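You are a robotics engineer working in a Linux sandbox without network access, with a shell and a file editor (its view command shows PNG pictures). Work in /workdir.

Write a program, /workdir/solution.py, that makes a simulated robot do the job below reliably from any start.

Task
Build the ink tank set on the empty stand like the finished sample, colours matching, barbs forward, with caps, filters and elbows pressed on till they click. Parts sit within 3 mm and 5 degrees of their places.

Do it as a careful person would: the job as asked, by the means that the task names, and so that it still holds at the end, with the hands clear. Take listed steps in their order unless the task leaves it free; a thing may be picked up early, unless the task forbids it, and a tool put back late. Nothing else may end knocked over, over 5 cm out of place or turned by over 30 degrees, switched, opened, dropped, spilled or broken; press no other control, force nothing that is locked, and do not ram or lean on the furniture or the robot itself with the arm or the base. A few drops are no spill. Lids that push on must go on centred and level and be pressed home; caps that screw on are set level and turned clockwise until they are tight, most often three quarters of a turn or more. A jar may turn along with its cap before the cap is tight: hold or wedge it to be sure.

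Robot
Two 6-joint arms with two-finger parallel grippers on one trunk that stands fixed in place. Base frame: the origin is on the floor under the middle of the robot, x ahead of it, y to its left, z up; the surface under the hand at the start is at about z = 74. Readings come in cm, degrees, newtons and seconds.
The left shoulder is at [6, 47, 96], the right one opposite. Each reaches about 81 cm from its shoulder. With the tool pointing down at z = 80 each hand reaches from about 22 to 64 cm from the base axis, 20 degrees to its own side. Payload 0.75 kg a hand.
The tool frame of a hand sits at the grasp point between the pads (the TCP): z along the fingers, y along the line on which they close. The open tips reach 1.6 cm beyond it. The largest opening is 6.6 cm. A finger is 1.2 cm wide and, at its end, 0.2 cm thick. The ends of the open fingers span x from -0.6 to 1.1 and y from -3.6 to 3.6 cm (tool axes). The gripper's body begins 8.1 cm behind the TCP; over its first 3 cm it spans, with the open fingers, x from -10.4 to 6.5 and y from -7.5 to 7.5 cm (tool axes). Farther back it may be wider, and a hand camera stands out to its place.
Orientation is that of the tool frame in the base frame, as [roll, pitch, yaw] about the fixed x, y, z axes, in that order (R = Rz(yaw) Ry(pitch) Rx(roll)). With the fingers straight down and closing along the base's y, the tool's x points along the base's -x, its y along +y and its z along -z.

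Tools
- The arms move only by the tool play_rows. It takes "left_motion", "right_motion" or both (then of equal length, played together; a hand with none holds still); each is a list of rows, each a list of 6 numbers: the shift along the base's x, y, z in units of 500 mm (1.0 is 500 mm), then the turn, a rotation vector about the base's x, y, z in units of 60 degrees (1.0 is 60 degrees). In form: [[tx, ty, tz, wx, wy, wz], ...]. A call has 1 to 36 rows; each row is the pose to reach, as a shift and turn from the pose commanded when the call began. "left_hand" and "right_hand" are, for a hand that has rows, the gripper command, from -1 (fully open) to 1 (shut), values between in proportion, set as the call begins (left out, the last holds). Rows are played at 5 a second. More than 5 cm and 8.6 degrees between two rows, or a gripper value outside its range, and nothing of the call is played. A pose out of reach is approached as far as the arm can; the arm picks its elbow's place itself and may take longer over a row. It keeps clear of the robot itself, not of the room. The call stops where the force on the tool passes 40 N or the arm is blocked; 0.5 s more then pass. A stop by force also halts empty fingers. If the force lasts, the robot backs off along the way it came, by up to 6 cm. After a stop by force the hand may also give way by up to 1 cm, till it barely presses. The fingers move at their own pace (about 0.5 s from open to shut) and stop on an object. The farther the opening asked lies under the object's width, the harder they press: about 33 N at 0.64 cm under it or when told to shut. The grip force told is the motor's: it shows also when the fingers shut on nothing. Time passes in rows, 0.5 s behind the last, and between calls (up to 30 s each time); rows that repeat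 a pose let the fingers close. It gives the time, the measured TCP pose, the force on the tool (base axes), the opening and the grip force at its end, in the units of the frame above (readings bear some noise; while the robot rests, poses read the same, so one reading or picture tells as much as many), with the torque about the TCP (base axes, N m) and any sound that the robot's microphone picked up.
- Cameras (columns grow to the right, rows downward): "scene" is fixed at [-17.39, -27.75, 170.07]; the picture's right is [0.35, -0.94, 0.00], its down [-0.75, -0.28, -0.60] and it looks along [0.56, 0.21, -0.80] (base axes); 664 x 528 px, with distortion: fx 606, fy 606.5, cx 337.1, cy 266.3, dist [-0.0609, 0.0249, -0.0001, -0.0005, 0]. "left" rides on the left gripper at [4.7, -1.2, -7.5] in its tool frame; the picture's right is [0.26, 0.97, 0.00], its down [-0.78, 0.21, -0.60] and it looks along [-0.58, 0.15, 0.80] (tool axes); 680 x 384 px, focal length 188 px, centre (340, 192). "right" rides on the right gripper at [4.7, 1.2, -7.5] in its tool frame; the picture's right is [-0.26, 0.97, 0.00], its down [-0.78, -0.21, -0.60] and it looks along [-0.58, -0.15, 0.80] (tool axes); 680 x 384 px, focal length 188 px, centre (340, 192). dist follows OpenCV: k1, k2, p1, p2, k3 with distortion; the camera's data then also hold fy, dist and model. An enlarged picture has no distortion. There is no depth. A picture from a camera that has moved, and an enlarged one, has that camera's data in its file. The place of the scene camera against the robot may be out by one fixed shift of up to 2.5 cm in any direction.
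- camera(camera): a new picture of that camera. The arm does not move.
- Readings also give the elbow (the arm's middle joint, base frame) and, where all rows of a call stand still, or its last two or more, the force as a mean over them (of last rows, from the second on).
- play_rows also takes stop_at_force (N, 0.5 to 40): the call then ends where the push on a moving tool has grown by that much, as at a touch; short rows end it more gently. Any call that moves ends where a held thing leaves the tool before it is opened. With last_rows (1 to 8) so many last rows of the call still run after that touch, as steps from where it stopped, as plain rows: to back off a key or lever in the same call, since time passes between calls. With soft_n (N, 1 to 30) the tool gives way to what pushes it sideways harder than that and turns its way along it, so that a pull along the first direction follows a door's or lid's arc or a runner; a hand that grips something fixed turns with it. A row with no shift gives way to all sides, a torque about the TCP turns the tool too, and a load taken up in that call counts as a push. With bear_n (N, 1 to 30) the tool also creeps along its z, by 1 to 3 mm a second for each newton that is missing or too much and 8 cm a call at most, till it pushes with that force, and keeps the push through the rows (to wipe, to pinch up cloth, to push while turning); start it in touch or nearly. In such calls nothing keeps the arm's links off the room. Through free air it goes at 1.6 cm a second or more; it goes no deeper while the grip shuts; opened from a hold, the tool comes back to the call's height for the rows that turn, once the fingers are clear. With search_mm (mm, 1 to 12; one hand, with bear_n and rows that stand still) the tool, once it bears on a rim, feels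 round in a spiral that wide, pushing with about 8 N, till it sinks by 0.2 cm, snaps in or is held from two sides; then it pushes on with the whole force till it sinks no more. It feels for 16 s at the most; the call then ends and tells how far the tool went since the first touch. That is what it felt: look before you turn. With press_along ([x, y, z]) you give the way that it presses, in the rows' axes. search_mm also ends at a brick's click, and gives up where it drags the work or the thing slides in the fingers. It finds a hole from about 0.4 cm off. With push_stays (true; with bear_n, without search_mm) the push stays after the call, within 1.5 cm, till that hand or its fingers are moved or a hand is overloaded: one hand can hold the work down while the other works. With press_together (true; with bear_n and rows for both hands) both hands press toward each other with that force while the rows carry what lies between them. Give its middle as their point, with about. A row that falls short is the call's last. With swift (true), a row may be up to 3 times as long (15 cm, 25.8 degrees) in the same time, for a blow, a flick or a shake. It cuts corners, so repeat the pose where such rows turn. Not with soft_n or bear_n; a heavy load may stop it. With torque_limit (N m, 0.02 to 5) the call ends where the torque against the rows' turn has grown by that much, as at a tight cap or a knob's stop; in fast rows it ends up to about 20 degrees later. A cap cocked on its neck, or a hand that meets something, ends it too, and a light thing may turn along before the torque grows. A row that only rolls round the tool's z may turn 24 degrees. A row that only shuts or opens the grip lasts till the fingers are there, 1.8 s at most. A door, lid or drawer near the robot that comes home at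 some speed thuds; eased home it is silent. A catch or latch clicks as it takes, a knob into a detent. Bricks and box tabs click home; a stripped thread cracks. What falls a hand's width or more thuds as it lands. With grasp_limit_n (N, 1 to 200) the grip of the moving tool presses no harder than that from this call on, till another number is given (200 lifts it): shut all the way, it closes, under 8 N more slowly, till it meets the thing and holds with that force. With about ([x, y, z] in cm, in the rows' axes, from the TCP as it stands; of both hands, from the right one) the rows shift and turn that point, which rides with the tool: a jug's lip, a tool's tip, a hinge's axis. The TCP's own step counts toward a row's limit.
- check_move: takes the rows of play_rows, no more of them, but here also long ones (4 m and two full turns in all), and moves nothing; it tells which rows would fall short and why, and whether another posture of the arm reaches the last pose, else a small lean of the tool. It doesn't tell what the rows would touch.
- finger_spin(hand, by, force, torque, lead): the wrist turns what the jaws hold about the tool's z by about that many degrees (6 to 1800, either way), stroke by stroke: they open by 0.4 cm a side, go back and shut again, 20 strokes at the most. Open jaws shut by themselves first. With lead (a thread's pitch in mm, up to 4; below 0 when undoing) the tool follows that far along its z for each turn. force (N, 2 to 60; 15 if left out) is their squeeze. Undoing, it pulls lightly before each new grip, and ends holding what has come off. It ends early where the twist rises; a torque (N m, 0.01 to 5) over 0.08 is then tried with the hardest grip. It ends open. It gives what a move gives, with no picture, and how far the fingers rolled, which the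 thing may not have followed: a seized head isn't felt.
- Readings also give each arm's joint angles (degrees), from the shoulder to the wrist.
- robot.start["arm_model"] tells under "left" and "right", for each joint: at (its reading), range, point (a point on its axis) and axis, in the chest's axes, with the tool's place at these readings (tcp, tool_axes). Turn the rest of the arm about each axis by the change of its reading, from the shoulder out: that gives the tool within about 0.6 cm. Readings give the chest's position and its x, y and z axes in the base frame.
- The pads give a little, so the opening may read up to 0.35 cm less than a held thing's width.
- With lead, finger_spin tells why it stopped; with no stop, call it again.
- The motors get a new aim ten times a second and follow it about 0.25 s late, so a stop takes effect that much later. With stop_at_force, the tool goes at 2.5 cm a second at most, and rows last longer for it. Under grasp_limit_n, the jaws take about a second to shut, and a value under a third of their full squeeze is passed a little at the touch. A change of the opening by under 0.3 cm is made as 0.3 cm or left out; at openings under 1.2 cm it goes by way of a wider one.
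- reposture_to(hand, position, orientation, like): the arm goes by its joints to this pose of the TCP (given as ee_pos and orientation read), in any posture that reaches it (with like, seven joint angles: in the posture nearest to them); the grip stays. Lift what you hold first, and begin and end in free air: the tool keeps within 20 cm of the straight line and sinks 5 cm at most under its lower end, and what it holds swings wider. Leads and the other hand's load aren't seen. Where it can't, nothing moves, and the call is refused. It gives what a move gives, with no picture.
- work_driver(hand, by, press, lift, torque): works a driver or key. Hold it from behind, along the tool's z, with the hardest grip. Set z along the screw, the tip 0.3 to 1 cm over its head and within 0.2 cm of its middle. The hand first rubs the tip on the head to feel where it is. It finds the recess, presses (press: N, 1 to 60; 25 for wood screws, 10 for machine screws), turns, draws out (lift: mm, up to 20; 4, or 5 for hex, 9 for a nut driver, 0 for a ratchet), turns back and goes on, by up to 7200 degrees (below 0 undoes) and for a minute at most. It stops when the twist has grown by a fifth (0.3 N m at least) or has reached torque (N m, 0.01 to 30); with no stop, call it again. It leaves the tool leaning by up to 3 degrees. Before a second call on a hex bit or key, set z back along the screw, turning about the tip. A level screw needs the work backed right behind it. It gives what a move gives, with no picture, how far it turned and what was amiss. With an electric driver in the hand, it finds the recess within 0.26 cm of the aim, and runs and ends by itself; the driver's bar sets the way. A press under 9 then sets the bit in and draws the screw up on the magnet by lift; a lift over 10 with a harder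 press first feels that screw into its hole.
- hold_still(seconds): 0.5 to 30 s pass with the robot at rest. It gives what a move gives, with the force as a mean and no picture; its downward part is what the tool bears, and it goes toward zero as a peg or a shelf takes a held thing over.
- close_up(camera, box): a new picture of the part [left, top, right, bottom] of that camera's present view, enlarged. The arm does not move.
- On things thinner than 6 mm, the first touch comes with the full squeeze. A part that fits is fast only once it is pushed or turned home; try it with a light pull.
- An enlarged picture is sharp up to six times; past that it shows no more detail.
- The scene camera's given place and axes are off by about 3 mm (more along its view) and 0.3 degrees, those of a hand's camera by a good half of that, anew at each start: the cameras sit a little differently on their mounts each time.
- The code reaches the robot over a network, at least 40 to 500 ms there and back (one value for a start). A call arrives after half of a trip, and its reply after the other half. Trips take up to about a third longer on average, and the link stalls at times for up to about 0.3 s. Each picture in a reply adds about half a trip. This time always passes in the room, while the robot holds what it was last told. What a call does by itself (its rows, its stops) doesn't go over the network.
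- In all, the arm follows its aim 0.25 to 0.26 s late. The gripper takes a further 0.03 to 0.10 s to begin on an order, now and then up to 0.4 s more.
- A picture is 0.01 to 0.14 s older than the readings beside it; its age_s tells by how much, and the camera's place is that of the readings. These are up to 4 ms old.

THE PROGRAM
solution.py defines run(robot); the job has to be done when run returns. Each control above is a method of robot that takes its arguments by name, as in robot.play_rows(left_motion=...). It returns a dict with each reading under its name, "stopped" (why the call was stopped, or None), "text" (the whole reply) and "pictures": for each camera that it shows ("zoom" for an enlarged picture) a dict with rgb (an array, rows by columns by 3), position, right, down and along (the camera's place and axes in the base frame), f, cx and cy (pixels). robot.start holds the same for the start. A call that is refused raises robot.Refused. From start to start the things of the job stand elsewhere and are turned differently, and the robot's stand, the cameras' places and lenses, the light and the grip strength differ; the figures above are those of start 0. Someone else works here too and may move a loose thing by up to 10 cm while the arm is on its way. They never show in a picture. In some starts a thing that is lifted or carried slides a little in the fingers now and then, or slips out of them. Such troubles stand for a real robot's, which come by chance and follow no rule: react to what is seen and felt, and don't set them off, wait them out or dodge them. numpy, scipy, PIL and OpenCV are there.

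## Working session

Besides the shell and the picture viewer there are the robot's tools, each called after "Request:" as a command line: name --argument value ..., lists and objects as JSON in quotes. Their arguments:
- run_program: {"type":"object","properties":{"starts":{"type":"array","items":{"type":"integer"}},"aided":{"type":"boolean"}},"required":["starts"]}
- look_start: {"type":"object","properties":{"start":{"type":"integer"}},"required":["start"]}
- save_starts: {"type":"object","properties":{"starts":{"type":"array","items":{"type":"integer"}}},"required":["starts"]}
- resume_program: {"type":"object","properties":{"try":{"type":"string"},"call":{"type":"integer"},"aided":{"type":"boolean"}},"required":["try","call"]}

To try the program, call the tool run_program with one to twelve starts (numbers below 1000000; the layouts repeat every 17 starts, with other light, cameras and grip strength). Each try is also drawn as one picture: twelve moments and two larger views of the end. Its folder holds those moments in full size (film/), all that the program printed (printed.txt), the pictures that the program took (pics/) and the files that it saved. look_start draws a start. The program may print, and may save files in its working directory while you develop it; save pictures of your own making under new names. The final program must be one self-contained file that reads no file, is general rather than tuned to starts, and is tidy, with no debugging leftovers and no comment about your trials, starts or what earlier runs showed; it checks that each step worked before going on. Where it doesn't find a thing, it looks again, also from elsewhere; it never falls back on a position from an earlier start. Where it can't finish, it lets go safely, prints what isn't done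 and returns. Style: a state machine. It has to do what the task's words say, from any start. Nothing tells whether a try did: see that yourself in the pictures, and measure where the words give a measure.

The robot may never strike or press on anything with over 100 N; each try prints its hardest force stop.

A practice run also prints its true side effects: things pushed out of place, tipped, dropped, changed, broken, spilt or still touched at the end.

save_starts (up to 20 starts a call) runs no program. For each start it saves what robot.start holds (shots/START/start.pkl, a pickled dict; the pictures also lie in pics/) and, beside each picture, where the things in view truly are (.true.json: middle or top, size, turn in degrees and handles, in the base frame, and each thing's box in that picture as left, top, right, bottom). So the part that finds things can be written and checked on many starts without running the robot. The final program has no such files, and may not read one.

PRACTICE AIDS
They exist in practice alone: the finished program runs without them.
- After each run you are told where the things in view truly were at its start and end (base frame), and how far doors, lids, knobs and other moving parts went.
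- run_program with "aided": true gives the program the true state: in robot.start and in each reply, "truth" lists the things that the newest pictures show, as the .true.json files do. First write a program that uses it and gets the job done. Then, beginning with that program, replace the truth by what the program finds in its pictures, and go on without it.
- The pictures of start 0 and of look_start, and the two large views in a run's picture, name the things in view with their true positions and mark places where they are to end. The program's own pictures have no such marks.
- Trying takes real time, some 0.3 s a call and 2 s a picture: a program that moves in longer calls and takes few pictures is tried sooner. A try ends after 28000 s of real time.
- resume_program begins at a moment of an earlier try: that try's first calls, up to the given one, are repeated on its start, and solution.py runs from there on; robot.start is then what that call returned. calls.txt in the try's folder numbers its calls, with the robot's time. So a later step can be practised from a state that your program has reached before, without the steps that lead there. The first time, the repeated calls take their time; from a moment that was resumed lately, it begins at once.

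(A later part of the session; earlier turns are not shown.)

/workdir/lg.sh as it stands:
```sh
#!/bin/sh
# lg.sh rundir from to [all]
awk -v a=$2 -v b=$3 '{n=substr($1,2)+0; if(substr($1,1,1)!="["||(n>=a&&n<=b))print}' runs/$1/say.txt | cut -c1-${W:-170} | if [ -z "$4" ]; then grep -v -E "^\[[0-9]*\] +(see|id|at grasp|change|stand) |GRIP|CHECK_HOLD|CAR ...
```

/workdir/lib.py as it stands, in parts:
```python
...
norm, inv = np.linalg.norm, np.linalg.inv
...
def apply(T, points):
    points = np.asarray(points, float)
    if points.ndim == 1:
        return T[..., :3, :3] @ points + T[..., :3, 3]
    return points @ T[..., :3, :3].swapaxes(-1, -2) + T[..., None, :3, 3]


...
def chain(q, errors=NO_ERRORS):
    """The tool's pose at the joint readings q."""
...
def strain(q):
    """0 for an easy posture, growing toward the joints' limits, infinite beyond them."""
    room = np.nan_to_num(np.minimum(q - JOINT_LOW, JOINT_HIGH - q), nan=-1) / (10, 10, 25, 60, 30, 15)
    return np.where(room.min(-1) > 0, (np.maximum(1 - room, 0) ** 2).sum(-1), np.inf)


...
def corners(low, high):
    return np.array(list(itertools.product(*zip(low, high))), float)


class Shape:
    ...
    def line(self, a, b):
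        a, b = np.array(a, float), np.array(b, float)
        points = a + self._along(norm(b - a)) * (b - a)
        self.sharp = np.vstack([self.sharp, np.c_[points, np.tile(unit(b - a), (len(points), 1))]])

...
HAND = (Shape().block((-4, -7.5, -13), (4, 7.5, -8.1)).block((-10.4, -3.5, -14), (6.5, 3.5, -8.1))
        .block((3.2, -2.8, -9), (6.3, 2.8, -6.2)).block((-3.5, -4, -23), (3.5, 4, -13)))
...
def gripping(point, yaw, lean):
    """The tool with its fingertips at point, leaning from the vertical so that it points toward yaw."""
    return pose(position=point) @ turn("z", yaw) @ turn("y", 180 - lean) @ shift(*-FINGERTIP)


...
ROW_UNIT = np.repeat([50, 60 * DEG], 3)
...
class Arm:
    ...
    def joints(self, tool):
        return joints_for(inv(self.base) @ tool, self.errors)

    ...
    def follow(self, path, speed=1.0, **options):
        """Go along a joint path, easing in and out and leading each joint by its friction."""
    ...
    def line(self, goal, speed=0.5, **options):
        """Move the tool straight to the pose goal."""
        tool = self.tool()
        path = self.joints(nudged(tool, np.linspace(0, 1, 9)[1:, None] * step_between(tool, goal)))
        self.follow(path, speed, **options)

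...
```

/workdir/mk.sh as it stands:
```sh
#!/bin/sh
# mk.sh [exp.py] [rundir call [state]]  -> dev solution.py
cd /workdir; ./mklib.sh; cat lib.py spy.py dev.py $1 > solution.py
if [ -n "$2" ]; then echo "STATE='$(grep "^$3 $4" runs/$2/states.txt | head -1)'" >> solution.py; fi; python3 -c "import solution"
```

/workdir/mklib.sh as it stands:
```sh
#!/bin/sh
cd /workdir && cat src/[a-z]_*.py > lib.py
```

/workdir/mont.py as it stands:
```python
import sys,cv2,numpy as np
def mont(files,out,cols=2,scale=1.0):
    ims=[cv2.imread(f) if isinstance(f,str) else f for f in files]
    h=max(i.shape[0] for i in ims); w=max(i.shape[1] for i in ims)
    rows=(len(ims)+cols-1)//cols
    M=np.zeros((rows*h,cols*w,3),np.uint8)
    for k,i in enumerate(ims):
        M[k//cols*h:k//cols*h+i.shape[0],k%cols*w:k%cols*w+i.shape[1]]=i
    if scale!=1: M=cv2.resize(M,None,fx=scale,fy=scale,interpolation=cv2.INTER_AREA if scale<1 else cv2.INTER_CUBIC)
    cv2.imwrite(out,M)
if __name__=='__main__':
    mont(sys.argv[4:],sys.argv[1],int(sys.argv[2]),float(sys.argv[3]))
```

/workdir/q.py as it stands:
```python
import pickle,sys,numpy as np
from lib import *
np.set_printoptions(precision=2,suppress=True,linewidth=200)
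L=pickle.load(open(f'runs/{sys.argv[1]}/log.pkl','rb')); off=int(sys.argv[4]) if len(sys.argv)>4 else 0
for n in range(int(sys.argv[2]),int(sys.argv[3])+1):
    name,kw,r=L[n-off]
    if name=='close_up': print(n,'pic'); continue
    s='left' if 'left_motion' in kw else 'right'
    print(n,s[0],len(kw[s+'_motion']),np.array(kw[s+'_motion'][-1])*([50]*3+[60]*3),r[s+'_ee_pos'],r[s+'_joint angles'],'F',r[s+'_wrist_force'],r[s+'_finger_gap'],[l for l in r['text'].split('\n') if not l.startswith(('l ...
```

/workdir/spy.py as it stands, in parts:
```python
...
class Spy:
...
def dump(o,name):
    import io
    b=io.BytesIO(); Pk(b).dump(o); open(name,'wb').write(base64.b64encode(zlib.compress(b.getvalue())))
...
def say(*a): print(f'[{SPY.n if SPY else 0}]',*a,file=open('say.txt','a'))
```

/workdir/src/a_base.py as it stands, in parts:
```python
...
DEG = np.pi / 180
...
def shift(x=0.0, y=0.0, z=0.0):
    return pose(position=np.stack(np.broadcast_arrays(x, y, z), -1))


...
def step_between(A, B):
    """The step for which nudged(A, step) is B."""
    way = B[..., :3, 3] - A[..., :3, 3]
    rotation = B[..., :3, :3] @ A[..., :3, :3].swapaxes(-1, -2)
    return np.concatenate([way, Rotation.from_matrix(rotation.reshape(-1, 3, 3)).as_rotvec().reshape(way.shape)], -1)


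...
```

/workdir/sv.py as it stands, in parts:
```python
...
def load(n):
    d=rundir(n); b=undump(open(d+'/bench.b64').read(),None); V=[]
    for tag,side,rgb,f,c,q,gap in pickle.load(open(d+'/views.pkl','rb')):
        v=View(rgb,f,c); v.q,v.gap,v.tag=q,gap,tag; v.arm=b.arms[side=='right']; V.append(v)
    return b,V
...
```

```bash
cd /workdir && cat > e11.py <<'E'
def run(robot):
    global SPY
    SPY=Spy(robot); out=[]; t0=time.time()
    arm=Arm(SPY,'right'); arm.follow(np.linspace(arm.q,[20,-25,135,0,70,0],9))
    rng=np.random.default_rng(1)
    while len(out)<700 and time.time()-t0<400:
        r,a=rng.uniform(13,26),rng.uniform(-20,60)
        p=np.array([6+r*np.cos(a*DEG),-47+r*np.sin(a*DEG),75.2])
        if p[0]<19: continue
        T=gripping(p,rng.uniform(-180,180),rng.uniform(-45,45))
        q=arm.joints(np.array([shift(z=10)@T,T]))
        if not np.isfinite(strain(q)).all(): continue
        path=np.vstack([np.linspace(arm.aim,q[0],4)[1:],q[1]])
        rows=step_between(chain(arm.aim),chain(path))/ROW_UNIT
        try: rep=robot.check_move(right_motion=rows.tolist())
        except Exception as e: rep={'text':'REF '+str(e)}
        out.append((T,q[1],{k:v for k,v in rep.items() if k!='pictures'}))
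    pickle.dump(out,open('chk.pkl','wb')); print(len(out),time.time()-t0)
E
./mk.sh e11.py
```

```text
(no output)
```

Request:
run_program --starts '[23]' --aided true

```text
start 23: the program ran to its end; ended at 198 s after 701 calls; force stops 0; side effects: none; picture: runs/022_start23/film.png
truly, at the start (base frame, cm): tank cover plate middle [32.1, -4.8, 75.1], turned -93.0 degrees; black square tank middle [25.9, 26.4, 78.8], turned -97.0 degrees; blue square tank middle [37.7, 41.7, 78.8], turned 146.0 degrees; red square tank middle [29.1, 9.3, 78.8], turned 13.0 degrees; yellow square tank middle [38.0, 25.6, 78.8], turned 105.0 degrees; black filler cap middle [27.5, -16.4, 74.8], turned 171.0 degrees; white disc filter middle [44.4, -24.3, 75.3], turned 82.0 degrees; black outlet elbow middle [35.6, -20.2, 75.0], turned -140.0 degrees; blue filler cap middle [38.0, -43.2, 75.4], turned 47.0 degrees; white disc filter middle [43.9, -38.3, 75.3], turned -160.0 degrees; blue outlet elbow middle [21.9, -25.2, 75.0], turned 144.0 degrees; red filler cap middle [31.8, -16.0, 74.8], turned -171.0 degrees; white disc filter middle [45.8, -45.7, 75.3], turned 132.0 degrees; red outlet elbow middle [22.4, -36.2, 75.0], turned 167.0 degrees; yellow filler cap middle [41.7, -10.4, 74.8], turned -147.0 degrees; white disc filter middle [24.0, -21.1, 75.3], turned 6.0 degrees
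truly, at the end (base frame, cm): tank cover plate middle [32.1, -4.8, 75.1], turned -93.0 degrees; black square tank middle [25.9, 26.4, 78.8], turned -97.0 degrees; blue square tank middle [37.7, 41.7, 78.8], turned 146.0 degrees; red square tank middle [29.1, 9.3, 78.8], turned 13.0 degrees; yellow square tank middle [38.0, 25.6, 78.8], turned 105.0 degrees; black filler cap middle [27.5, -16.4, 74.8], turned 171.0 degrees; white disc filter middle [44.4, -24.3, 75.3], turned 82.0 degrees; black outlet elbow middle [35.6, -20.2, 75.0], turned -140.0 degrees; blue filler cap middle [38.0, -43.2, 75.4], turned 47.0 degrees; white disc filter middle [43.9, -38.3, 75.3], turned -160.0 degrees; blue outlet elbow middle [21.9, -25.2, 75.0], turned 144.0 degrees; red filler cap middle [31.8, -16.0, 74.8], turned -171.0 degrees; white disc filter middle [45.8, -45.7, 75.3], turned 132.0 degrees; red outlet elbow middle [22.4, -36.2, 75.0], turned 167.0 degrees; yellow filler cap middle [41.7, -10.4, 74.8], turned -147.0 degrees; white disc filter middle [24.0, -21.1, 75.3], turned 6.0 degrees
700 314.67350149154663
```

```bash
cd /workdir && python3 - <<'E'
import pickle,re,collections
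o=pickle.load(open('runs/022_start23/chk.pkl','rb'))
print(o[0][2])
c=collections.Counter(re.sub(r'-?[\d.]+','N',r['text']) for _,_,r in o)
for k,v in c.most_common(12): print(v,k[:420]); print()
E
```

```text
{'stopped': None, 'text': "right hand would fall short: row 4 (row 4: the arm would meet the robot's body; short by 7.9 cm and 0.0 degrees; no clear posture reaches the last pose from here; it does with the tool turned by [-14.0, 26.0, -4.0] degrees about the base axes)", 'right hand would fall short': "row 4 (row 4: the arm would meet the robot's body; short by 7.9 cm and 0.0 degrees; no clear posture reaches the last pose from here; it does with the tool turned by [-14.0, 26.0, -4.0] degrees about the base axes)", 'truth': [{'name': 'tank cover plate', 'centre': [32.1, -4.8, 75.1], 'size': [16.1, 5.6, 2.3], 'yaw': -93.0, 'tilt': 0, 'foot_top_z': [74.0, 76.3]}, {'name': 'black square tank', 'centre': [25.9, 26.4, 78.8], 'size': [3.6, 5.2, 9.6], 'yaw': -97.0, 'tilt': 0, 'foot_top_z': [74.0, 83.6]}, {'name': 'blue square tank', 'centre': [37.7, 41.7, 78.8], 'size': [3.6, 5.2, 9.6], 'yaw': 146.0, 'tilt': 0, 'foot_top_z': [74.0, 83.6]}, {'name': 'red square tank', 'centre': [29.1, 9.3, 78.8], 'size': [3.6, 5.2, 9.6], 'yaw': 13.0, 'tilt': 0, 'foot_top_z': [74.0, 83.6]}, {'name': 'yellow square tank', 'centre': [38.0, 25.6, 78.8], 'size': [3.6, 5.2, 9.6], 'yaw': 105.0, 'tilt': 0, 'foot_top_z': [74.0, 83.6]}, {'name': 'black filler cap', 'centre': [27.5, -16.4, 74.8], 'size': [1.6, 1.6, 1.7], 'yaw': 171.0, 'tilt': 0, 'foot_top_z': [74.0, 75.7]}, {'name': 'white disc filter', 'centre': [44.4, -24.3, 75.3], 'size': [1.7, 1.7, 2.6], 'yaw': 82.0, 'tilt': 0, 'foot_top_z': [74.0, 76.6]}, {'name': 'black outlet elbow', 'centre': [35.6, -20.2, 75.0], 'size': [1.3, 2.4, 2.0], 'yaw':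 -140.0, 'tilt': 0, 'foot_top_z': [74.0, 76.0]}, {'name': 'blue filler cap', 'centre': [38.0, -43.2, 75.4], 'size': [1.6, 1.6, 1.7], 'yaw': 47.0, 'tilt': 0, 'foot_top_z': [74.6, 76.3]}, {'name': 'white disc filter', 'centre': [43.9, -38.3, 75.3], 'size': [1.7, 1.7, 2.6], 'yaw': -160.0, 'tilt': 0, 'foot_top_z': [74.0, 76.6]}, {'name': 'blue outlet elbow', 'centre': [21.9, -25.2, 75.0], 'size': [1.3, 2.4, 2.0], 'yaw': 144.0, 'tilt': 0, 'foot_top_z': [74.0, 76.0]}, {'name': 'red filler cap', 'centre': [31.8, -16.0, 74.8], 'size': [1.6, 1.6, 1.7], 'yaw': -171.0, 'tilt': 0, 'foot_top_z': [74.0, 75.7]}, {'name': 'white disc filter', 'centre': [45.8, -45.7, 75.3], 'size': [1.7, 1.7, 2.6], 'yaw': 132.0, 'tilt': 0, 'foot_top_z': [74.0, 76.6]}, {'name': 'red outlet elbow', 'centre': [22.4, -36.2, 75.0], 'size': [1.3, 2.4, 2.0], 'yaw': 167.0, 'tilt': 0, 'foot_top_z': [74.0, 76.0]}, {'name': 'yellow filler cap', 'centre': [41.7, -10.4, 74.8], 'size': [1.6, 1.6, 1.7], 'yaw': -147.0, 'tilt': 0, 'foot_top_z': [74.0, 75.7]}, {'name': 'white disc filter', 'centre': [24.0, -21.1, 75.3], 'size': [1.7, 1.7, 2.6], 'yaw': 6.0, 'tilt': 0, 'foot_top_z': [74.0, 76.6]}]}
381 every row is in reach

170 right hand would fall short: row N (row N: the arm would meet the robot's body; short by N cm and N degrees; no clear posture reaches the last pose from here; it does with the tool turned by [N, N, N] degrees about the base axes)

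85 right hand would fall short: row N (row N: the arm would meet the robot's body; short by N cm and N degrees; no clear posture reaches the last pose from here)

45 right hand would fall short: row N, N (row N: the arm would meet the robot's body; short by N cm and N degrees; no clear posture reaches the last pose from here)

5 right hand would fall short: row N, N, N (row N: the arm would meet the robot's body; short by N cm and N degrees; no clear posture reaches the last pose from here)

4 right hand would fall short: row N, N (row N: joint N at its end (N is at the shoulder); short by N cm and N degrees; another posture of the arm reaches the last pose)

4 right hand would fall short: row N, N (row N: joint N at its end (N is at the shoulder); short by N cm and N degrees; no clear posture reaches the last pose from here; it does with the tool turned by [N, N, N] degrees about the base axes)

3 right hand would fall short: row N (row N: the arm would meet the robot's body; short by N cm and N degrees; another posture of the arm reaches the last pose)

2 right hand would fall short: row N, N (row N: joint N at its end (N is at the shoulder); short by N cm and N degrees; no clear posture reaches the last pose from here)

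1 right hand would fall short: row N, N (row N: the arm would meet the robot's body; short by N cm and N degrees; no clear posture reaches the last pose from here; it does with the tool turned by [N, N, N] degrees about the base axes)
```

```bash
cd /workdir && cat > t22.py <<'E'
import pickle,re,collections
from lib import *
np.set_printoptions(precision=2,suppress=True,linewidth=200)
o=[a for a in pickle.load(open('runs/022_start23/chk.pkl','rb')) if 'at its end' not in a[2]['text']]
T=np.array([a[0] for a in o]); q=np.array([a[1] for a in o]); ok=np.array(['every' in a[2]['text'] for a in o])
S=np.array([6,-47,96.])
# single point in tool frame vs cylinder
best=[]
for x in np.arange(-10,7,2):
  for z in np.arange(-24,2,2):
    p=apply(T,np.array([x,0,z]))-S
    for name,d in(('r',norm(p[:,:2],axis=1)),('x',p[:,0])):
        th=np.sort(d); err=[((d>t)!=ok).sum() for t in th]; k=np.argmin(err); best.append((err[k],name,x,z,th[k].round(1),d[~ok].max().round(1),d[ok].min().round(1)))
print(len(ok),*sorted(best)[:6],sep='\n')
im=np.full((800,1400,3),255,np.uint8)
for k,z in enumerate((-12,-18)):
  p=apply(T,np.array([0,0,z]))-S
  for a,t,g in zip(p,T,ok):
    c=(int(k*700+a[0]*20),int(560-a[1]*20)); cv2.circle(im,c,3,(0,160,0) if g else (0,0,255),-1); cv2.line(im,c,(int(c[0]+t[0,0]*12),int(c[1]-t[1,0]*12)),(0,160,0) if g else (0,0,255))
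cv2.imwrite('m.png',im)
E
python3 t22.py
```

```text
690
(np.int64(35), 'x', np.int64(0), np.int64(-8), np.float64(18.5), np.float64(21.1), np.float64(16.5))
(np.int64(36), 'x', np.int64(0), np.int64(-10), np.float64(18.7), np.float64(20.6), np.float64(16.6))
(np.int64(39), 'x', np.int64(0), np.int64(-12), np.float64(18.5), np.float64(21.5), np.float64(16.5))
(np.int64(45), 'x', np.int64(0), np.int64(-14), np.float64(18.5), np.float64(22.7), np.float64(16.0))
(np.int64(46), 'x', np.int64(0), np.int64(-6), np.float64(18.1), np.float64(21.8), np.float64(15.8))
(np.int64(50), 'x', np.int64(-2), np.int64(-12), np.float64(18.4), np.float64(22.8), np.float64(14.5))
```

View /workdir/m.png

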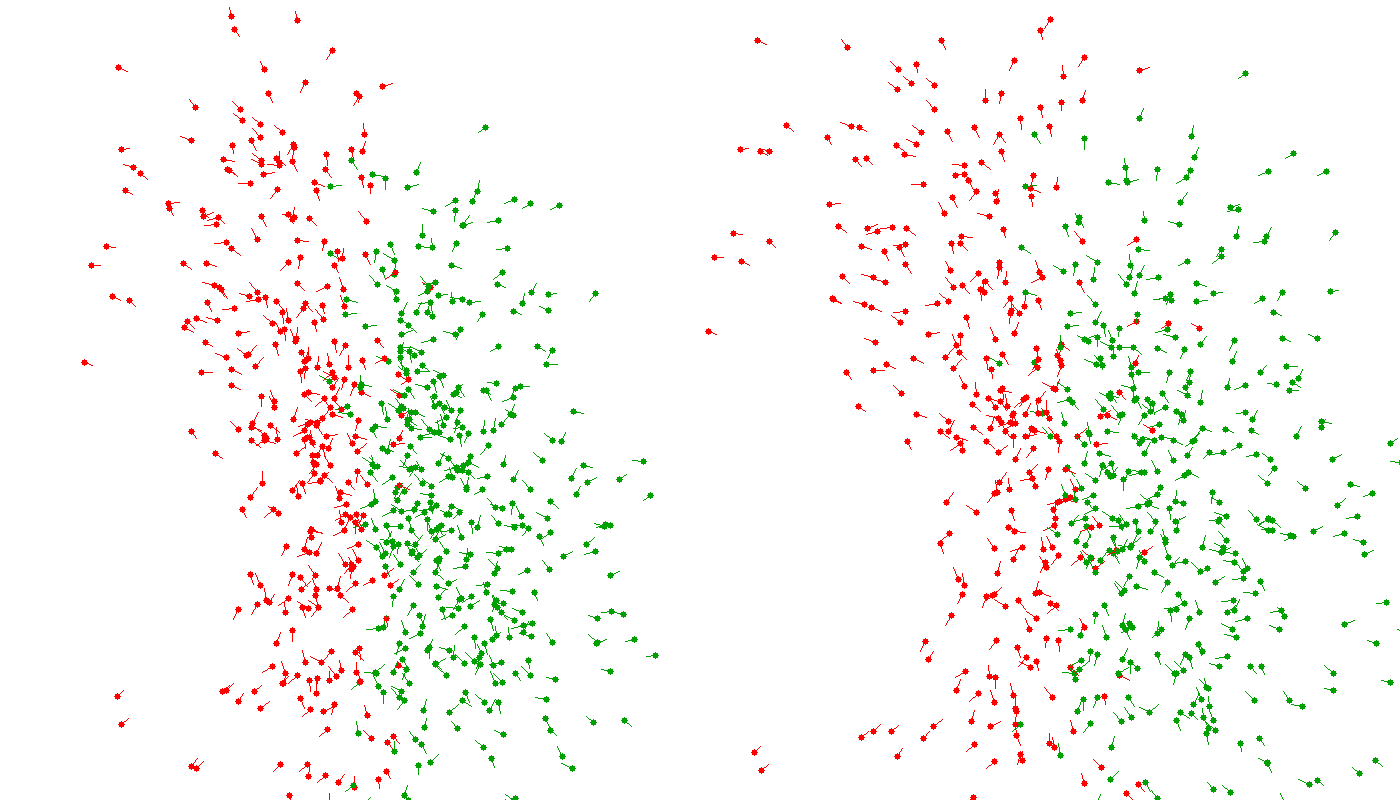

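```bash
cd /workdir && cat >> t22.py <<'E'
import scipy.optimize as so
def pts(h):
    # rail, camera, body, fingers
    return np.vstack([corners((-h[0],-h[1],-h[2]-2),(h[0],h[1],-h[2])),corners((h[3],-2,-h[4]-2),(h[3],2,-h[4])),corners((-h[5],-3,-18),(h[5],3,-9)),corners((-h[6],-2,-h[7]),(-h[6],2,-h[7])),corners((0,-3.6,1.6),(0,3.6,1.6))])
def depth(x):
    P=apply(T,pts(x[2:])); return np.maximum(P[...,0]-x[0],P[...,2]-x[1]).min(1)
def loss(x): return np.logaddexp(0,-depth(x)*np.where(ok,1,-1)*4).sum()
r=so.differential_evolution(loss,[(14,22),(78,92),(0,5),(7.4,7.6),(6,12),(4,10),(4,12),(2,6),(2,12),(6,16)],seed=0,maxiter=150,popsize=10,tol=1e-4)
d=depth(r.x); print(r.x,r.fun,((d>0)!=ok).sum(),d[ok].min(),d[~ok].max())
for X in(16,17,18,19):
  for Z in(82,83,84,85,86,87):
    P=apply(T,HAND.vertices); d=np.maximum(P[...,0]-X,P[...,2]-Z).min(1); print(X,Z,((d>0)&~ok).sum(),((d<0)&ok).sum(),end=' | ')
  print()
E
python3 t22.py | tail -5
```

```text
[17.13 89.39  2.37  7.4   6.    5.32  8.46  5.14  9.   12.82] 76.36600259529902 30 -1.7290031266842902 1.7561030388418146
16 82 187 2 | 16 83 143 3 | 16 84 107 5 | 16 85 71 8 | 16 86 29 12 | 16 87 22 21 | 
17 82 168 2 | 17 83 121 5 | 17 84 86 12 | 17 85 45 25 | 17 86 7 37 | 17 87 5 46 | 
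18 82 157 7 | 18 83 110 14 | 18 84 68 26 | 18 85 26 51 | 18 86 2 85 | 18 87 1 96 | 
19 82 141 17 | 19 83 97 29 | 19 84 43 51 | 19 85 18 88 | 19 86 0 136 | 19 87 0 143 | 
```

```bash
cd /workdir
for r in 19 22 23; do awk '/LOCATE/{k=$3" "$4} /see (held|cap|filter|elbow|post|set)/{if(k~/cap|filter|elbow/)print k,$0}' runs/021_start$r/say.txt; done | cut -c1-100 | head -120
```

```text
red cap [326]   see cap 0.85 n179 s1.3 [ 0.2 -0.4 -0.1  0.  -0.1 -0. ]
red cap [330]   see held 0.64 n103 s1.2 [-0.6 -1.1  0.4 -1.2  1.2  0.5]
red cap [332]   see held 0.77 n111 s1.1 [ 0.5 -0.1 -0.7  1.5 -0.5 -0.6]
red cap [333]   see set 0.88 n1107 s0.6 [ 0.9 -0.8 -0.9  0.3 -0.   0.2]
red cap [334]   see post 0.00 n0 s0.0 [0. 0. 0. 0. 0. 0.]
red cap [336]   see held 0.75 n114 s0.2 [ 0.1  0.  -0.3  0.2 -0.3 -0.1]
red cap [337]   see set 0.88 n1153 s0.6 [-0.1 -0.3 -1.2  0.4  0.1 -0. ]
red cap [338]   see post 0.81 n84 s0.3 [-0.1 -0.2  0.   0.   0.   0. ]
red cap [351]   see cap 0.80 n146 s1.9 [-0.2  0.3  1.  -0.4  0.3  0. ]
red cap [352]   see set 0.82 n1377 s1.6 [ 0.1 -0.6 -1.7  0.2  0.1  0. ]
white filter [357]   see filter 0.67 n193 s0.5 [-0.5  0.7  0.1  0.2 -0.   0. ]
white filter [361]   see held 0.71 n139 s1.9 [-0.6  0.6 -0.8  1.5  2.2 -0.9]
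white filter [363]   see held 0.76 n138 s0.7 [-0.4  0.2  1.2 -0.1  0.3  0.1]
white filter [364]   see set 0.71 n522 s2.5 [ 0.8 -2.2  2.4 -0.1  0.7  0.2]
white filter [365]   see post 0.89 n57 s0.2 [-0.8 -0.   0.7 -0.   0.   0. ]
white filter [382]   see held 0.72 n125 s0.9 [ -2.9  -0.   -3.4  -0.5 -25.8   0.4]
white filter [383]   see held 0.75 n125 s1.3 [-0.1  0.   0.2 -0.1  0.1  0. ]
white filter [385]   see held 0.73 n130 s0.4 [ 0.   0.  -0.   0.2  1.3 -0. ]
white filter [392]   see filter 0.76 n179 s0.6 [-0.3  0.4  0.1 -0.4  0.1 -0. ]
white filter [396]   see filter 0.67 n193 s1.3 [ 0.  -0.7 -0.5  0.7 -0.5 -0. ]
white filter [400]   see held 0.65 n137 s0.6 [ 0.6 -0.2 -0.9  0.3  1.2 -0.2]
white filter [402]   see held 0.69 n137 s0.7 [-0.5  0.2  1.6  0.2  1.4 -0.1]
white filter [403]   see set 0.64 n735 s1.0 [-0.1  2.  -0.3 -0.3  0.5 -0.4]
white filter [404]   see post 0.85 n57 s0.2 [-0.5 -0.2  0.7 -0.   0.  -0. ]
white filter [406]   see held 0.72 n139 s0.5 [ 0.7 -0.2 -1.9 -0.1 -1.   0.1]
white filter [407]   see set 0.66 n828 s1.6 [ 1.   0.9 -0.4 -0.3  0.5  0. ]
white filter [408]   see post 0.84 n57 s0.3 [-0.1 -0.2  0.   0.   0.  -0. ]
white filter [422]   see filter 0.70 n159 s0.9 [ 1.9 -1.1 -1.6  0.2  0.  -0. ]
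white filter [423]   see set 0.75 n999 s1.8 [ 0.4  0.8 -0.3 -0.3  0.4 -0.2]
red elbow [428]   see elbow 0.89 n163 s0.3 [ 0.2  0.   0.2  0.1 -0.1  0.1]
red elbow [432]   see held 0.86 n123 s0.2 [ 0.1 -0.1 -0.4  0.2  0.1  0.1]
red elbow [435]   see held 0.91 n123 s0.2 [ 0.2  0.1 -0.4  0.   0.2 -0.1]
red elbow [436]   see set 0.74 n428 s0.9 [ 1.9 -0.9 -0.7  0.1 -0.4  0.1]
red elbow [438]   see held 0.89 n123 s1.2 [-0.1 -0.   0.4  0.1 -0.  -0.4]
red elbow [439]   see set 0.78 n626 s0.5 [-0.4 -0.2 -0.5  0.2 -0.3  0.1]
red elbow [453]   see elbow 0.93 n164 s2.4 [ 0.   0.5  0.6 -1.6  0.2 -0.4]
red elbow [454]   see set 0.78 n779 s0.3 [-0.3 -0.4 -0.6 -0.   0.  -0.1]
blue cap [458]   see cap 0.84 n138 s0.6 [-0.1 -0.1 -1.1  0.2  0.2  0. ]
blue cap [462]   see held 0.62 n100 s1.6 [ 0.   0.2 -0.4  1.7  0.2  0.4]
blue cap [464]   see held 0.66 n102 s1.1 [ 0.3  0.1 -0.6  0.5 -0.5  0.1]
blue cap [471]   see cap 0.87 n137 s0.6 [ 0.1 -0.3  0.4  0.4  0.1 -0. ]
blue cap [476]   see cap 0.84 n177 s1.6 [ 0.3 -0.3  0.2 -0.2 -0.1  0. ]
blue cap [480]   see held 0.63 n93 s1.4 [-0.7  0.8  2.   2.   1.1 -0.6]
blue cap [482]   see held 0.67 n96 s0.5 [ 0.4 -0.2 -0.8 -0.1 -0.6  0. ]
blue cap [483]   see set 0.76 n1198 s0.9 [-0.8  1.5 -0.3 -0.2 -0.5  0. ]
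blue cap [484]   see post 0.82 n84 s0.3 [-0.2  0.   0.   0.   0.   0. ]
blue cap [486]   see held 0.65 n96 s0.1 [ 0.  -0.  -0.   0.1  0.3 -0. ]
blue cap [487]   see set 0.75 n1151 s0.7 [-1.   0.4 -0.3 -0.1 -0.4  0.1]
blue cap [488]   see post 0.81 n69 s0.3 [-0.2 -0.1  0.   0.   0.   0. ]
blue cap [497]   see cap 0.82 n178 s0.7 [ 1.  -0.2  0.6  0.3  0.2 -0. ]
blue cap [498]   see set 0.75 n1322 s1.8 [-0.1  0.4 -0.3 -0.2  0.3 -0.1]
white filter [502]   see filter 0.72 n122 s0.6 [ 0.   0.1 -0.1  0.4 -0.1  0. ]
white filter [506]   see held 0.72 n113 s1.0 [-0.8  1.7  0.1  0.4  0.2 -0.3]
white filter [508]   see held 0.74 n139 s0.9 [ 0.7 -0.3 -1.   0.7  1.6 -0.4]
white filter [509]   see set 0.67 n934 s1.0 [ 0.4  0.2 -0.  -0.4  0.6 -0. ]
white filter [510]   see post 0.83 n57 s0.4 [-0.2 -0.2  0.   0.   0.  -0. ]
white filter [512]   see held 0.73 n140 s0.2 [ 0.1 -0.  -0.3  0.1  0.4 -0.1]
white filter [513]   see set 0.66 n995 s1.2 [ 1.1  0.9  0.1 -0.3  0.8 -0. ]
white filter [514]   see post 0.87 n57 s1.1 [-0.9 -0.2 -0.   0.   0.  -0. ]
red cap [380]   see cap 0.82 n166 s0.2 [-0.2  0.2 -0.3  0.   0.1  0. ]
red cap [384]   see held 0.62 n102 s1.4 [-1.4  0.2  0.4  1.  -1.1 -0.8]
red cap [386]   see held 0.78 n107 s1.4 [ 0.8  0.2 -1.3  1.5  1.3 -1.2]
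red cap [387]   see set 0.68 n1015 s1.4 [ 1.3  0.3 -0.8  0.1  0.1  0.3]
red cap [388]   see post 0.75 n84 s0.5 [-0.8 -0.7  0.6  0.   0.  -0. ]
red cap [390]   see held 0.77 n107 s0.1 [ 0.1  0.  -0.2  0.1 -0.2 -0.1]
red cap [391]   see set 0.69 n1065 s0.4 [ 0.   0.1 -1.   0.1  0.1  0. ]
red cap [392]   see post 0.81 n84 s1.4 [-1.4 -1.1  0.5  0.   0.   0. ]
red cap [404]   see cap 0.80 n167 s1.8 [ 1.5  1.6  0.5  0.1  1.  -0. ]
red cap [405]   see set 0.67 n1232 s1.0 [-0.7 -1.1 -1.6  0.4 -0.3 -0.2]
white filter [409]   see filter 0.66 n168 s0.4 [-0.3  0.2  0.6  0.1  0.1  0. ]
white filter [415]   see held 0.61 n113 s1.2 [ 0.2 -1.3 -1.7 -0.9 -0.4 -0.1]
white filter [418]   see held 0.60 n114 s0.2 [-0.  -0.1 -0.  -0.3 -0.1 -0. ]
white filter [425]   see filter 0.68 n168 s1.9 [-0.2 -0.3 -0.4  0.2 -1.  -0. ]
white filter [433]   see filter 0.74 n161 s1.2 [ 0.1  0.1 -0.9  0.4 -0.2  0. ]
white filter [438]   see held 0.70 n112 s0.7 [ 0.1 -0.7 -1.   0.5  0.4  0. ]
white filter [440]   see held 0.65 n111 s0.3 [ 0.2  0.  -0.4 -0.3 -0.5 -0. ]
white filter [447]   see filter 0.71 n158 s1.2 [-0.   0.  -1.1 -0.3  0.3 -0. ]
white filter [455]   see filter 0.64 n189 s1.3 [ 0.4  0.1 -0.6 -0.3  0.4 -0. ]
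white filter [461]   see held 0.67 n129 s1.7 [-0.5 -1.6 -1.6 -1.6  0.7  0.6]
white filter [463]   see held 0.65 n131 s1.5 [ 0.2  0.1 -0.2 -0.3  0.5  0.1]
white filter [470]   see filter 0.46 n162 s2.6 [-1.3 -5.8  0.1 -0.4 -0.5 -0. ]
white filter [480]   see filter 0.68 n170 s1.5 [-0.3 -0.2 -0.2  0.2  0.2  0. ]
white filter [485]   see held 0.69 n115 s0.8 [ 0.2 -0.6 -0.9 -0.7  0.8  0. ]
white filter [487]   see held 0.68 n115 s0.4 [ 0.3  0.1 -0.6  0.3 -0.7  0. ]
white filter [493]   see filter 0.52 n173 s1.5 [ 0.9 -0.2 -1.6 -0.3  0.8  0. ]
red cap [370]   see cap 0.85 n177 s0.4 [-0.2  0.1 -0.4  0.1  0.1  0. ]
red cap [374]   see held 0.63 n104 s1.2 [-1.   0.6  0.2 -0.   0.9 -0. ]
red cap [376]   see held 0.77 n111 s0.7 [ 0.6  0.3 -0.8  0.7  0.1 -0.2]
red cap [377]   see set 0.80 n959 s1.4 [ 0.9  0.4 -1.2  0.4 -0.2 -0. ]
red cap [378]   see post 0.77 n39 s0.3 [-0.3 -0.3  0.8  0.   0.   0. ]
red cap [380]   see held 0.79 n112 s0.1 [ 0.1  0.  -0.2  0.1 -0.1 -0. ]
red cap [381]   see set 0.81 n1152 s0.7 [-0.6 -0.6 -1.   0.3 -0.3  0. ]
red cap [382]   see post 0.83 n80 s0.4 [-0.2 -0.2  0.  -0.   0.   0. ]
red cap [396]   see cap 0.81 n178 s1.0 [-0.9 -0.6  1.9 -0.5 -0.1 -0. ]
red cap [397]   see set 0.75 n1214 s0.8 [-0.7 -0.2 -2.   0.1 -0.3 -0. ]
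white filter [401]   see filter 0.76 n193 s2.1 [-0.  -0.2  0.7 -0.4 -0.7  0. ]
white filter [405]   see held 0.72 n134 s1.0 [ 0.1  0.3 -1.8  0.5  0.2 -0.3]
white filter [407]   see held 0.71 n134 s0.4 [-0.6 -0.3  1.9 -0.2  0.8  0.1]
white filter [408]   see set 0.65 n652 s1.0 [-0.2 -0.7 -1.2  0.5  0.5  0. ]
white filter [409]   see post 0.82 n39 s0.9 [-0.1  0.3  0.8 -0.   0.   0. ]
white filter [411]   see held 0.72 n135 s0.5 [ 0.6  0.3 -1.7 -0.3 -0.9  0.2]
white filter [412]   see set 0.67 n736 s1.0 [ 1.1 -1.  -1.6  0.3  0.4 -0.1]
white filter [413]   see post 0.79 n57 s0.3 [-0.   0.1  0.  -0.   0.   0. ]
white filter [424]   see filter 0.74 n156 s1.2 [ 0.5  1.4 -1.7 -0.5 -0.3  0. ]
white filter [425]   see set 0.70 n869 s0.8 [ 0.  -0.7 -2.2  0.2  0.2 -0.1]
red elbow [429]   see elbow 0.88 n160 s0.4 [-0.3  0.  -0.5  0.2  0.1 -0.1]
red elbow [452]   see elbow 0.83 n167 s1.6 [-0.4 -0.1 -0.3 -0.1  0.1 -1. ]
red elbow [477]   see elbow 0.83 n167 s0.6 [-0.4 -0.8 -0.5 -0.1 -0.1  0.3]
```

```bash
cd /workdir && cat t13.py; cd runs/021_start19; ls pics | head -4; python3 ../../mont.py ../../m.png 2 1 d0336_held.jpg d0337_set.jpg d0338_post.jpg d0351_cap.jpg d0363_held.jpg d0364_set.jpg d0365_post.jpg d0379_pressed.jpg
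```

```text
from shapecal import *
import sv,lib,os
def fromrun(run,name,minf=0):
    out=[]; log=pickle.load(open(f'runs/{run}/log.pkl','rb')); n0=int(open(f'runs/{run}/states.txt').readline().split()[0])
    files=dict(zip([n0+i for i,l in enumerate(log) if l[0]=='close_up'],sorted(glob.glob(f'runs/{run}/pics/*zoom.png'),key=lambda f:int(f.split('/')[-1].split('_')[0]))))
    for n,nm,T,f,c,q,gap in pickle.load(open(f'runs/{run}/fits.pkl','rb')):
        if nm!=name: continue
        p=load(files[n]); st=[l for l in open(f'runs/{run}/states.txt') if int(l.split()[0])<n][-1]; b=sv.undump(st.split()[2],None)
        a=min(b.bench.arms,key=lambda a:norm(a.camera(q)[:3,3]-p['position'])); v=mkview(p); v.q=q; v.gap=gap
        W=a.camera(q)@T; but=[x for x in b.bench.parts if x.kind.name==name and norm((b.bench.pose_of(x) if not x.holder else a.tool(q)@x.T)[:2,3]-W[:2,3])<1.5]
        out.append((v,T,b.bench.screens(a,v,but),b))
    return out
if __name__=='__main__':
  obs=[]
  for n in ():
    b,V=sv.load(n)
    for v in [v for v in V if v.tag=='stand'][n%2::2]:
        v.__class__=lib.View; scr=b.screens(v.arm,v); T=inv(v.arm.camera(v.q))@b.stand@shift(z=-.25); T=Fit([v],STAND,T,T,doubt(.5,2),scr,.2).T
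        obs.append(dict(T=T,prior=T,cov=doubt(1,3),parts=[(v,stand_shape,scr)]))
  
  for name,f,fixed in (('tank',tank_shape,('X',)),('elbow',elbow_shape,('R',))):
    obs=[dict(T=T,prior=T,cov=doubt(1,3),parts=[(v,f,scr)]) for run in ('015_start5','015_start2','015_start9') for v,T,scr,b in fromrun(run,name)]
    th=defaults(f); calib(obs,th,[k for k in th if k not in fixed],5,.08)
  for name,f,fixed in (('cap',cap_shape,('R',)),('filter',filter_shape,('R',))):
    obs=[]
    for r in ('runs/005_start0','runs/005_start15'):
      for t,h,p,l in pics(r):
        if name not in t: continue
        v=mkview(p); B=inv(campose(p)); Ts=[B@sv.truth_pose(x)[1] for x in l['truth'] if x['name']==t]; T=min(Ts,key=lambda T:norm(v.pixels(T[:3,3])-v.size/2)); scr=fscreen(p,l,h)
        F=match(v,SHAPES[name],variants(T,(0,),(0,-.1,.1,-.2,.2)),doubt(2,4),scr,3); obs.append(dict(T=F.T,prior=F.T,cov=doubt(1,3),parts=[(v,f,scr)]))
    th=defaults(f); calib(obs,th,[k for k in th if k not in fixed],5,.08)
000_left.json
000_left.png
000_right.json
000_right.png
```

View /workdir/m.png

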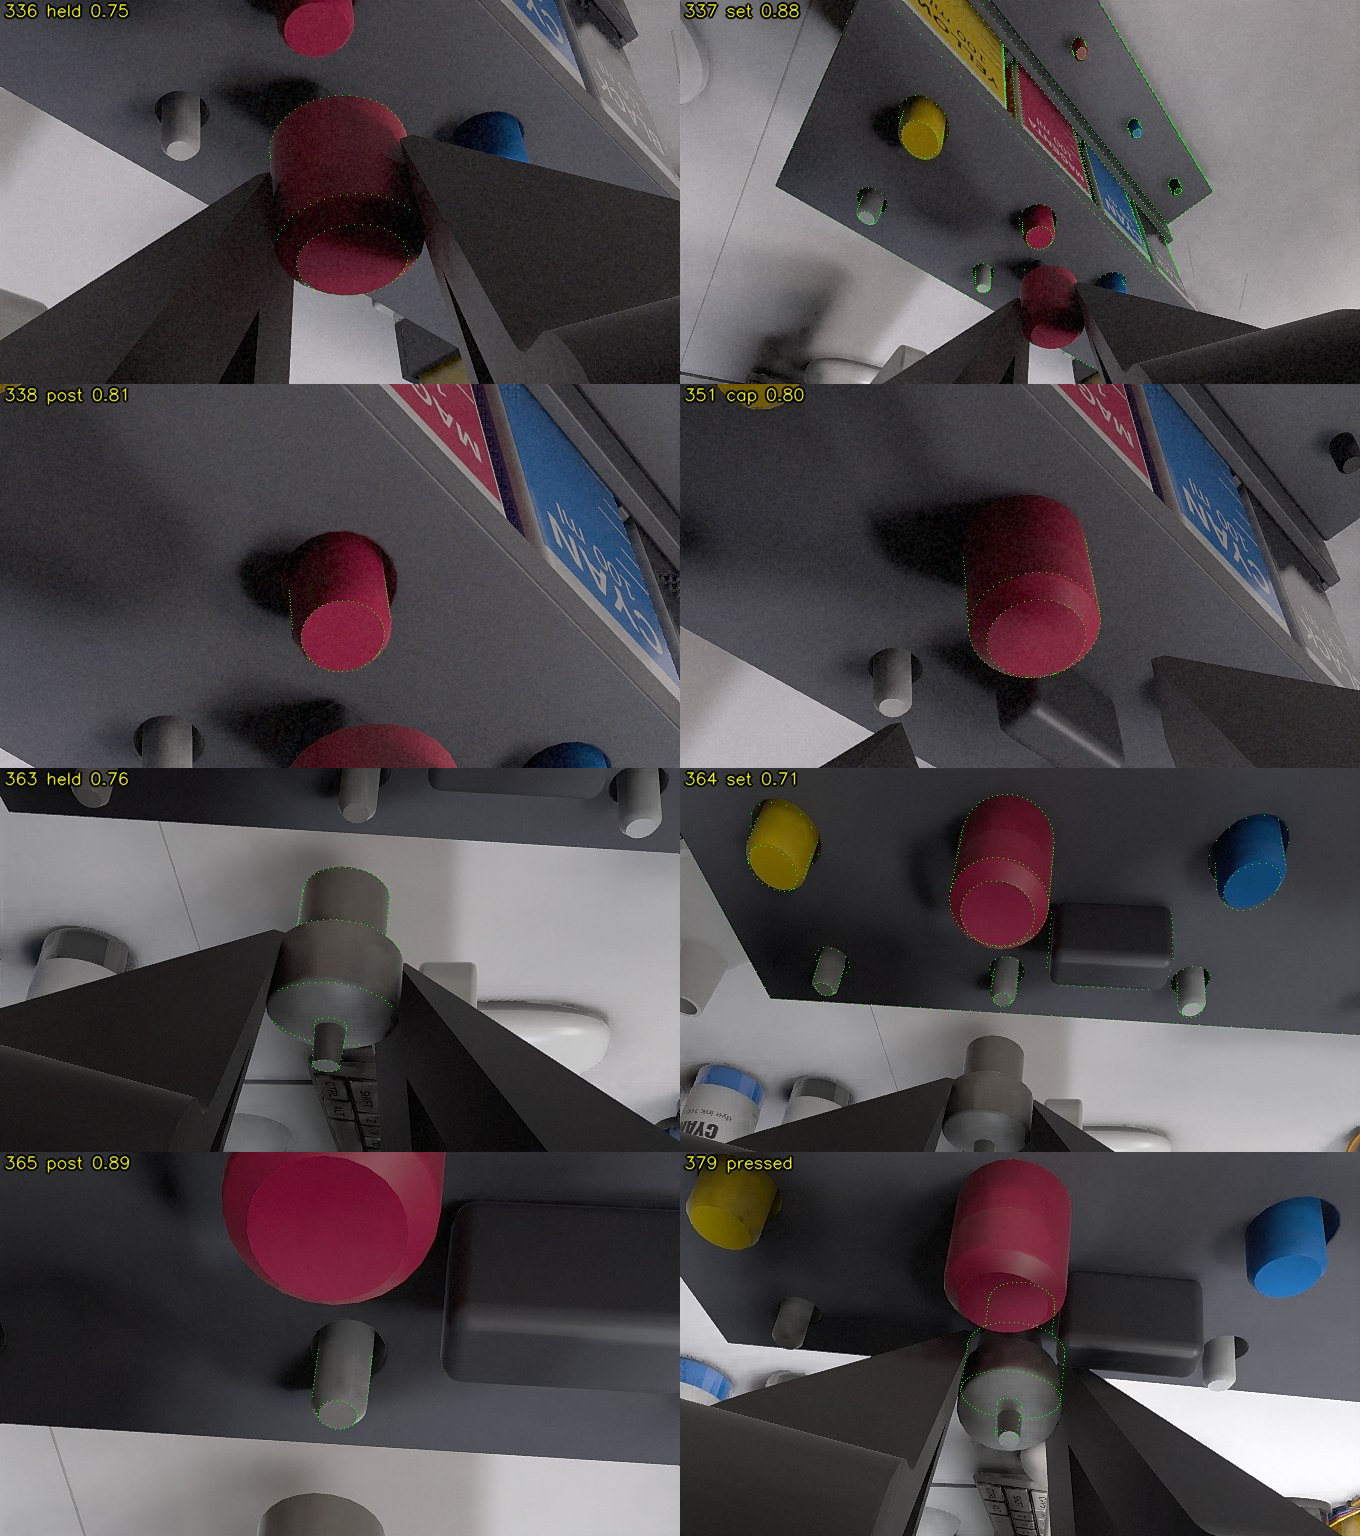

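```bash
cd /workdir && sed -i "s/r\[s+'_wrist_force'\],/r[s+'_wrist_force'],r[s+'_ft_torque'],/" q.py && python3 q.py 021_start19 444 451; echo; python3 q.py 021_start19 373 378; echo; python3 q.py 021_start19 415 419; echo;  ./lg.sh 021_start23 386 392;  ./lg.sh 021_start23 414 421
```

```text
444 r 7 [-0.03  0.03 -0.    0.03 -0.02  0.01] [45.53, 0.96, 79.47] [56.4, 56.4, 0.0, 52.9, -22.3, 56.7, 74.6] F [0.7, 1.8, -0.3] [-0.04, 0.06, -0.04] 1.19 []
445 r 7 [-0.37 -0.55 -2.29 -1.78  1.18 -0.  ] [45.39, 0.78, 78.56] [56.4, 57.3, 0.0, 53.0, -22.5, 56.5, 74.9] F [0.6, 1.6, 2.4] [-0.12, 0.02, -0.04] 1.19 []
446 r 5 [-0.09 -0.13 -0.49 -0.38  0.25  0.  ] [45.4, 0.75, 78.2] [56.4, 57.7, 0.0, 52.9, -22.5, 56.3, 74.9] F [0.3, 0.1, 2.6] [0.07, -0.06, 0.02] 1.19 []
447 r 6 [-0.6  -0.43 -1.12 -0.47  1.57 -0.9 ] [45.4, 0.73, 78.17] [56.3, 57.6, 0.0, 53.1, -22.4, 56.0, 75.3] F [1.4, 1.3, 7.4] [0.18, -0.25, 0.07] 1.19 []
448 r 6 [-0.36 -0.37 -0.94 -0.4   1.03 -0.65] [45.42, 0.7, 78.17] [56.2, 57.3, 0.0, 53.7, -22.1, 55.4, 76.0] F [9.2, 10.4, 13.6] [0.02, -0.1, -0.06] 1.19 []
449 r 6 [-0.34 -0.41 -0.89 -0.07  1.01 -0.97] [45.46, 0.67, 78.05] [56.1, 57.1, 0.0, 54.3, -22.0, 54.8, 76.8] F [9.0, 11.9, 16.7] [-0.06, -0.19, -0.01] 1.19 ['heard: snap']
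450 r 2 [ 1.67  1.66  4.43  4.19 -4.42  0.34] [45.42, 0.68, 78.08] [56.1, 57.0, 0.0, 54.5, -22.0, 54.6, 76.9] F [2.4, 4.6, -1.9] [-0.1, 0.09, -0.05] 1.19 []
451 r 1 [-0.04  0.01  0.03  0.11 -0.01 -0.03] [45.43, 0.65, 78.12] [56.1, 56.9, 0.0, 54.5, -22.2, 54.6, 77.1] F [2.8, 3.7, -0.7] [0.0, 0.05, -0.01] 2.69 []

373 l 7 [-0.2   0.24 -2.19  1.52  1.22  0.  ] [50.97, 0.88, 87.15] [51.4, 48.6, 0.0, 55.6, -23.8, 51.5, 44.1] F [-1.2, 1.7, 1.3] [-0.09, 0.0, -0.01] 1.54 []
374 l 4 [ 0.01  0.14 -0.31  0.06 -0.3   0.03] [51.0, 0.87, 87.04] [51.4, 48.7, 0.0, 55.6, -23.9, 51.3, 44.2] F [1.4, -2.1, 1.3] [0.06, 0.1, 0.05] 1.54 []
375 l 6 [-0.67  0.45 -1.6   1.21  2.34  0.64] [50.86, 0.9, 86.87] [51.3, 48.6, 0.0, 55.9, -23.5, 51.2, 44.2] F [0.5, -1.5, 10.4] [-0.05, -0.24, -0.04] 1.54 []
376 l 6 [-0.47  0.31 -1.19  0.63  1.53  0.38] [50.71, 1.13, 86.38] [51.2, 48.5, 0.0, 56.9, -23.2, 50.8, 44.6] F [5.5, -6.2, 14.5] [0.1, -0.04, 0.03] 1.54 []
377 l 6 [-0.5   0.54 -1.45  0.69  1.57  0.62] [50.63, 1.25, 86.32] [51.1, 48.3, 0.0, 57.4, -23.1, 50.6, 45.2] F [4.6, -2.8, 17.9] [-0.14, -0.24, -0.09] 1.56 []
378 l 6 [-0.42  0.43 -1.03  0.51  1.22  0.77] [50.52, 1.38, 86.11] [51.1, 48.1, 0.0, 58.0, -22.8, 50.2, 45.7] F [6.9, -5.9, 22.8] [-0.14, -0.24, -0.1] 1.55 []

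415 l 7 [ 0.02 -0.05  0.   -0.13 -0.08 -0.07] [51.11, 0.88, 87.76] [52.7, 52.6, 0.0, 46.6, -26.8, 61.4, 59.0] F [-3.0, 5.0, -1.6] [-0.1, 0.02, -0.05] 1.55 []
416 l 7 [-0.21  0.28 -2.39  1.7   1.3  -0.  ] [51.06, 1.01, 86.5] [52.7, 53.7, 0.0, 46.6, -27.0, 61.3, 59.4] F [-3.9, 5.9, -0.2] [-0.1, -0.06, -0.04] 1.55 []
417 l 6 [-0.66  0.52 -1.87  1.07  2.14  0.85] [51.08, 1.06, 86.23] [52.6, 53.8, 0.0, 47.0, -26.9, 60.8, 59.9] F [7.0, -7.9, 11.8] [0.0, 0.02, 0.07] 1.55 []
418 l 6 [-0.33  0.31 -1.29  0.41  1.21  0.53] [51.03, 1.12, 86.14] [52.5, 53.6, 0.0, 47.6, -26.8, 60.4, 60.4] F [8.1, -10.4, 15.0] [0.0, -0.15, 0.0] 1.55 ['heard: snap']
419 l 2 [ 1.12 -0.81  3.97 -3.02 -3.97 -0.31] [51.0, 1.09, 86.18] [52.6, 53.5, 0.0, 47.6, -26.9, 60.3, 60.5] F [0.7, -1.7, -0.5] [-0.06, 0.07, -0.02] 1.55 []

[387]   settle 2.2 1.2 1.2 0.6
[387]   over [ 1.4  0.8 18.4  0.9 -0.4 -0.4] F[-4.5 -4.3 -1.3]
[388]   sunk [ 1.5  0.1  8.3  0.6 -0.1 -0.7] F[-4.7 -5.7  6.8]
[389]   sunk [ 2.1  0.7  8.1  0.8 -0.2 -0.8] F[-4.  -4.6  9.3]
[391]    TEXT the right tool went since the first touch: [-0.18, -0.05, -0.61] | stopped in row 1 (right hand): it sank and bears again, or is held from two sides; the co
[391]   felt [ 0.2  0.2  2.2  0.5  0.2 -0.4] F[2.7 4.  2.3]
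[392]    TEXT heard: snap
[392]   pushed 12 [-0.3 -0.5  0.5  0.4  0.3 -0.3] F[ 3.5  4.2 14.3]
[416]   settle 2.9 0.4
[416]   over [ 1.2  1.7 18.3  1.3 -0.4 -0.3] F[1.1 1.7 0.9]
[417]   sunk [ 0.1 -1.   2.8  0.   0.2 -0.1] F[1.2 0.8 1.7]
[418]   pushed 12 [-0.1 -0.8  1.3  0.2  0.3 -0.2] F[ 6.1  8.6 12. ]
[419]   pushed 18 [-0.2 -1.1  1.1  0.6  0.5 -0.7] F[ 3.6  2.8 15.5]
[420]    TEXT heard: snap
[420]   pushed 24 [ 0.  -1.6  0.1  0.9  0.6 -1.1] F[ 4.8  4.5 20.4]
```

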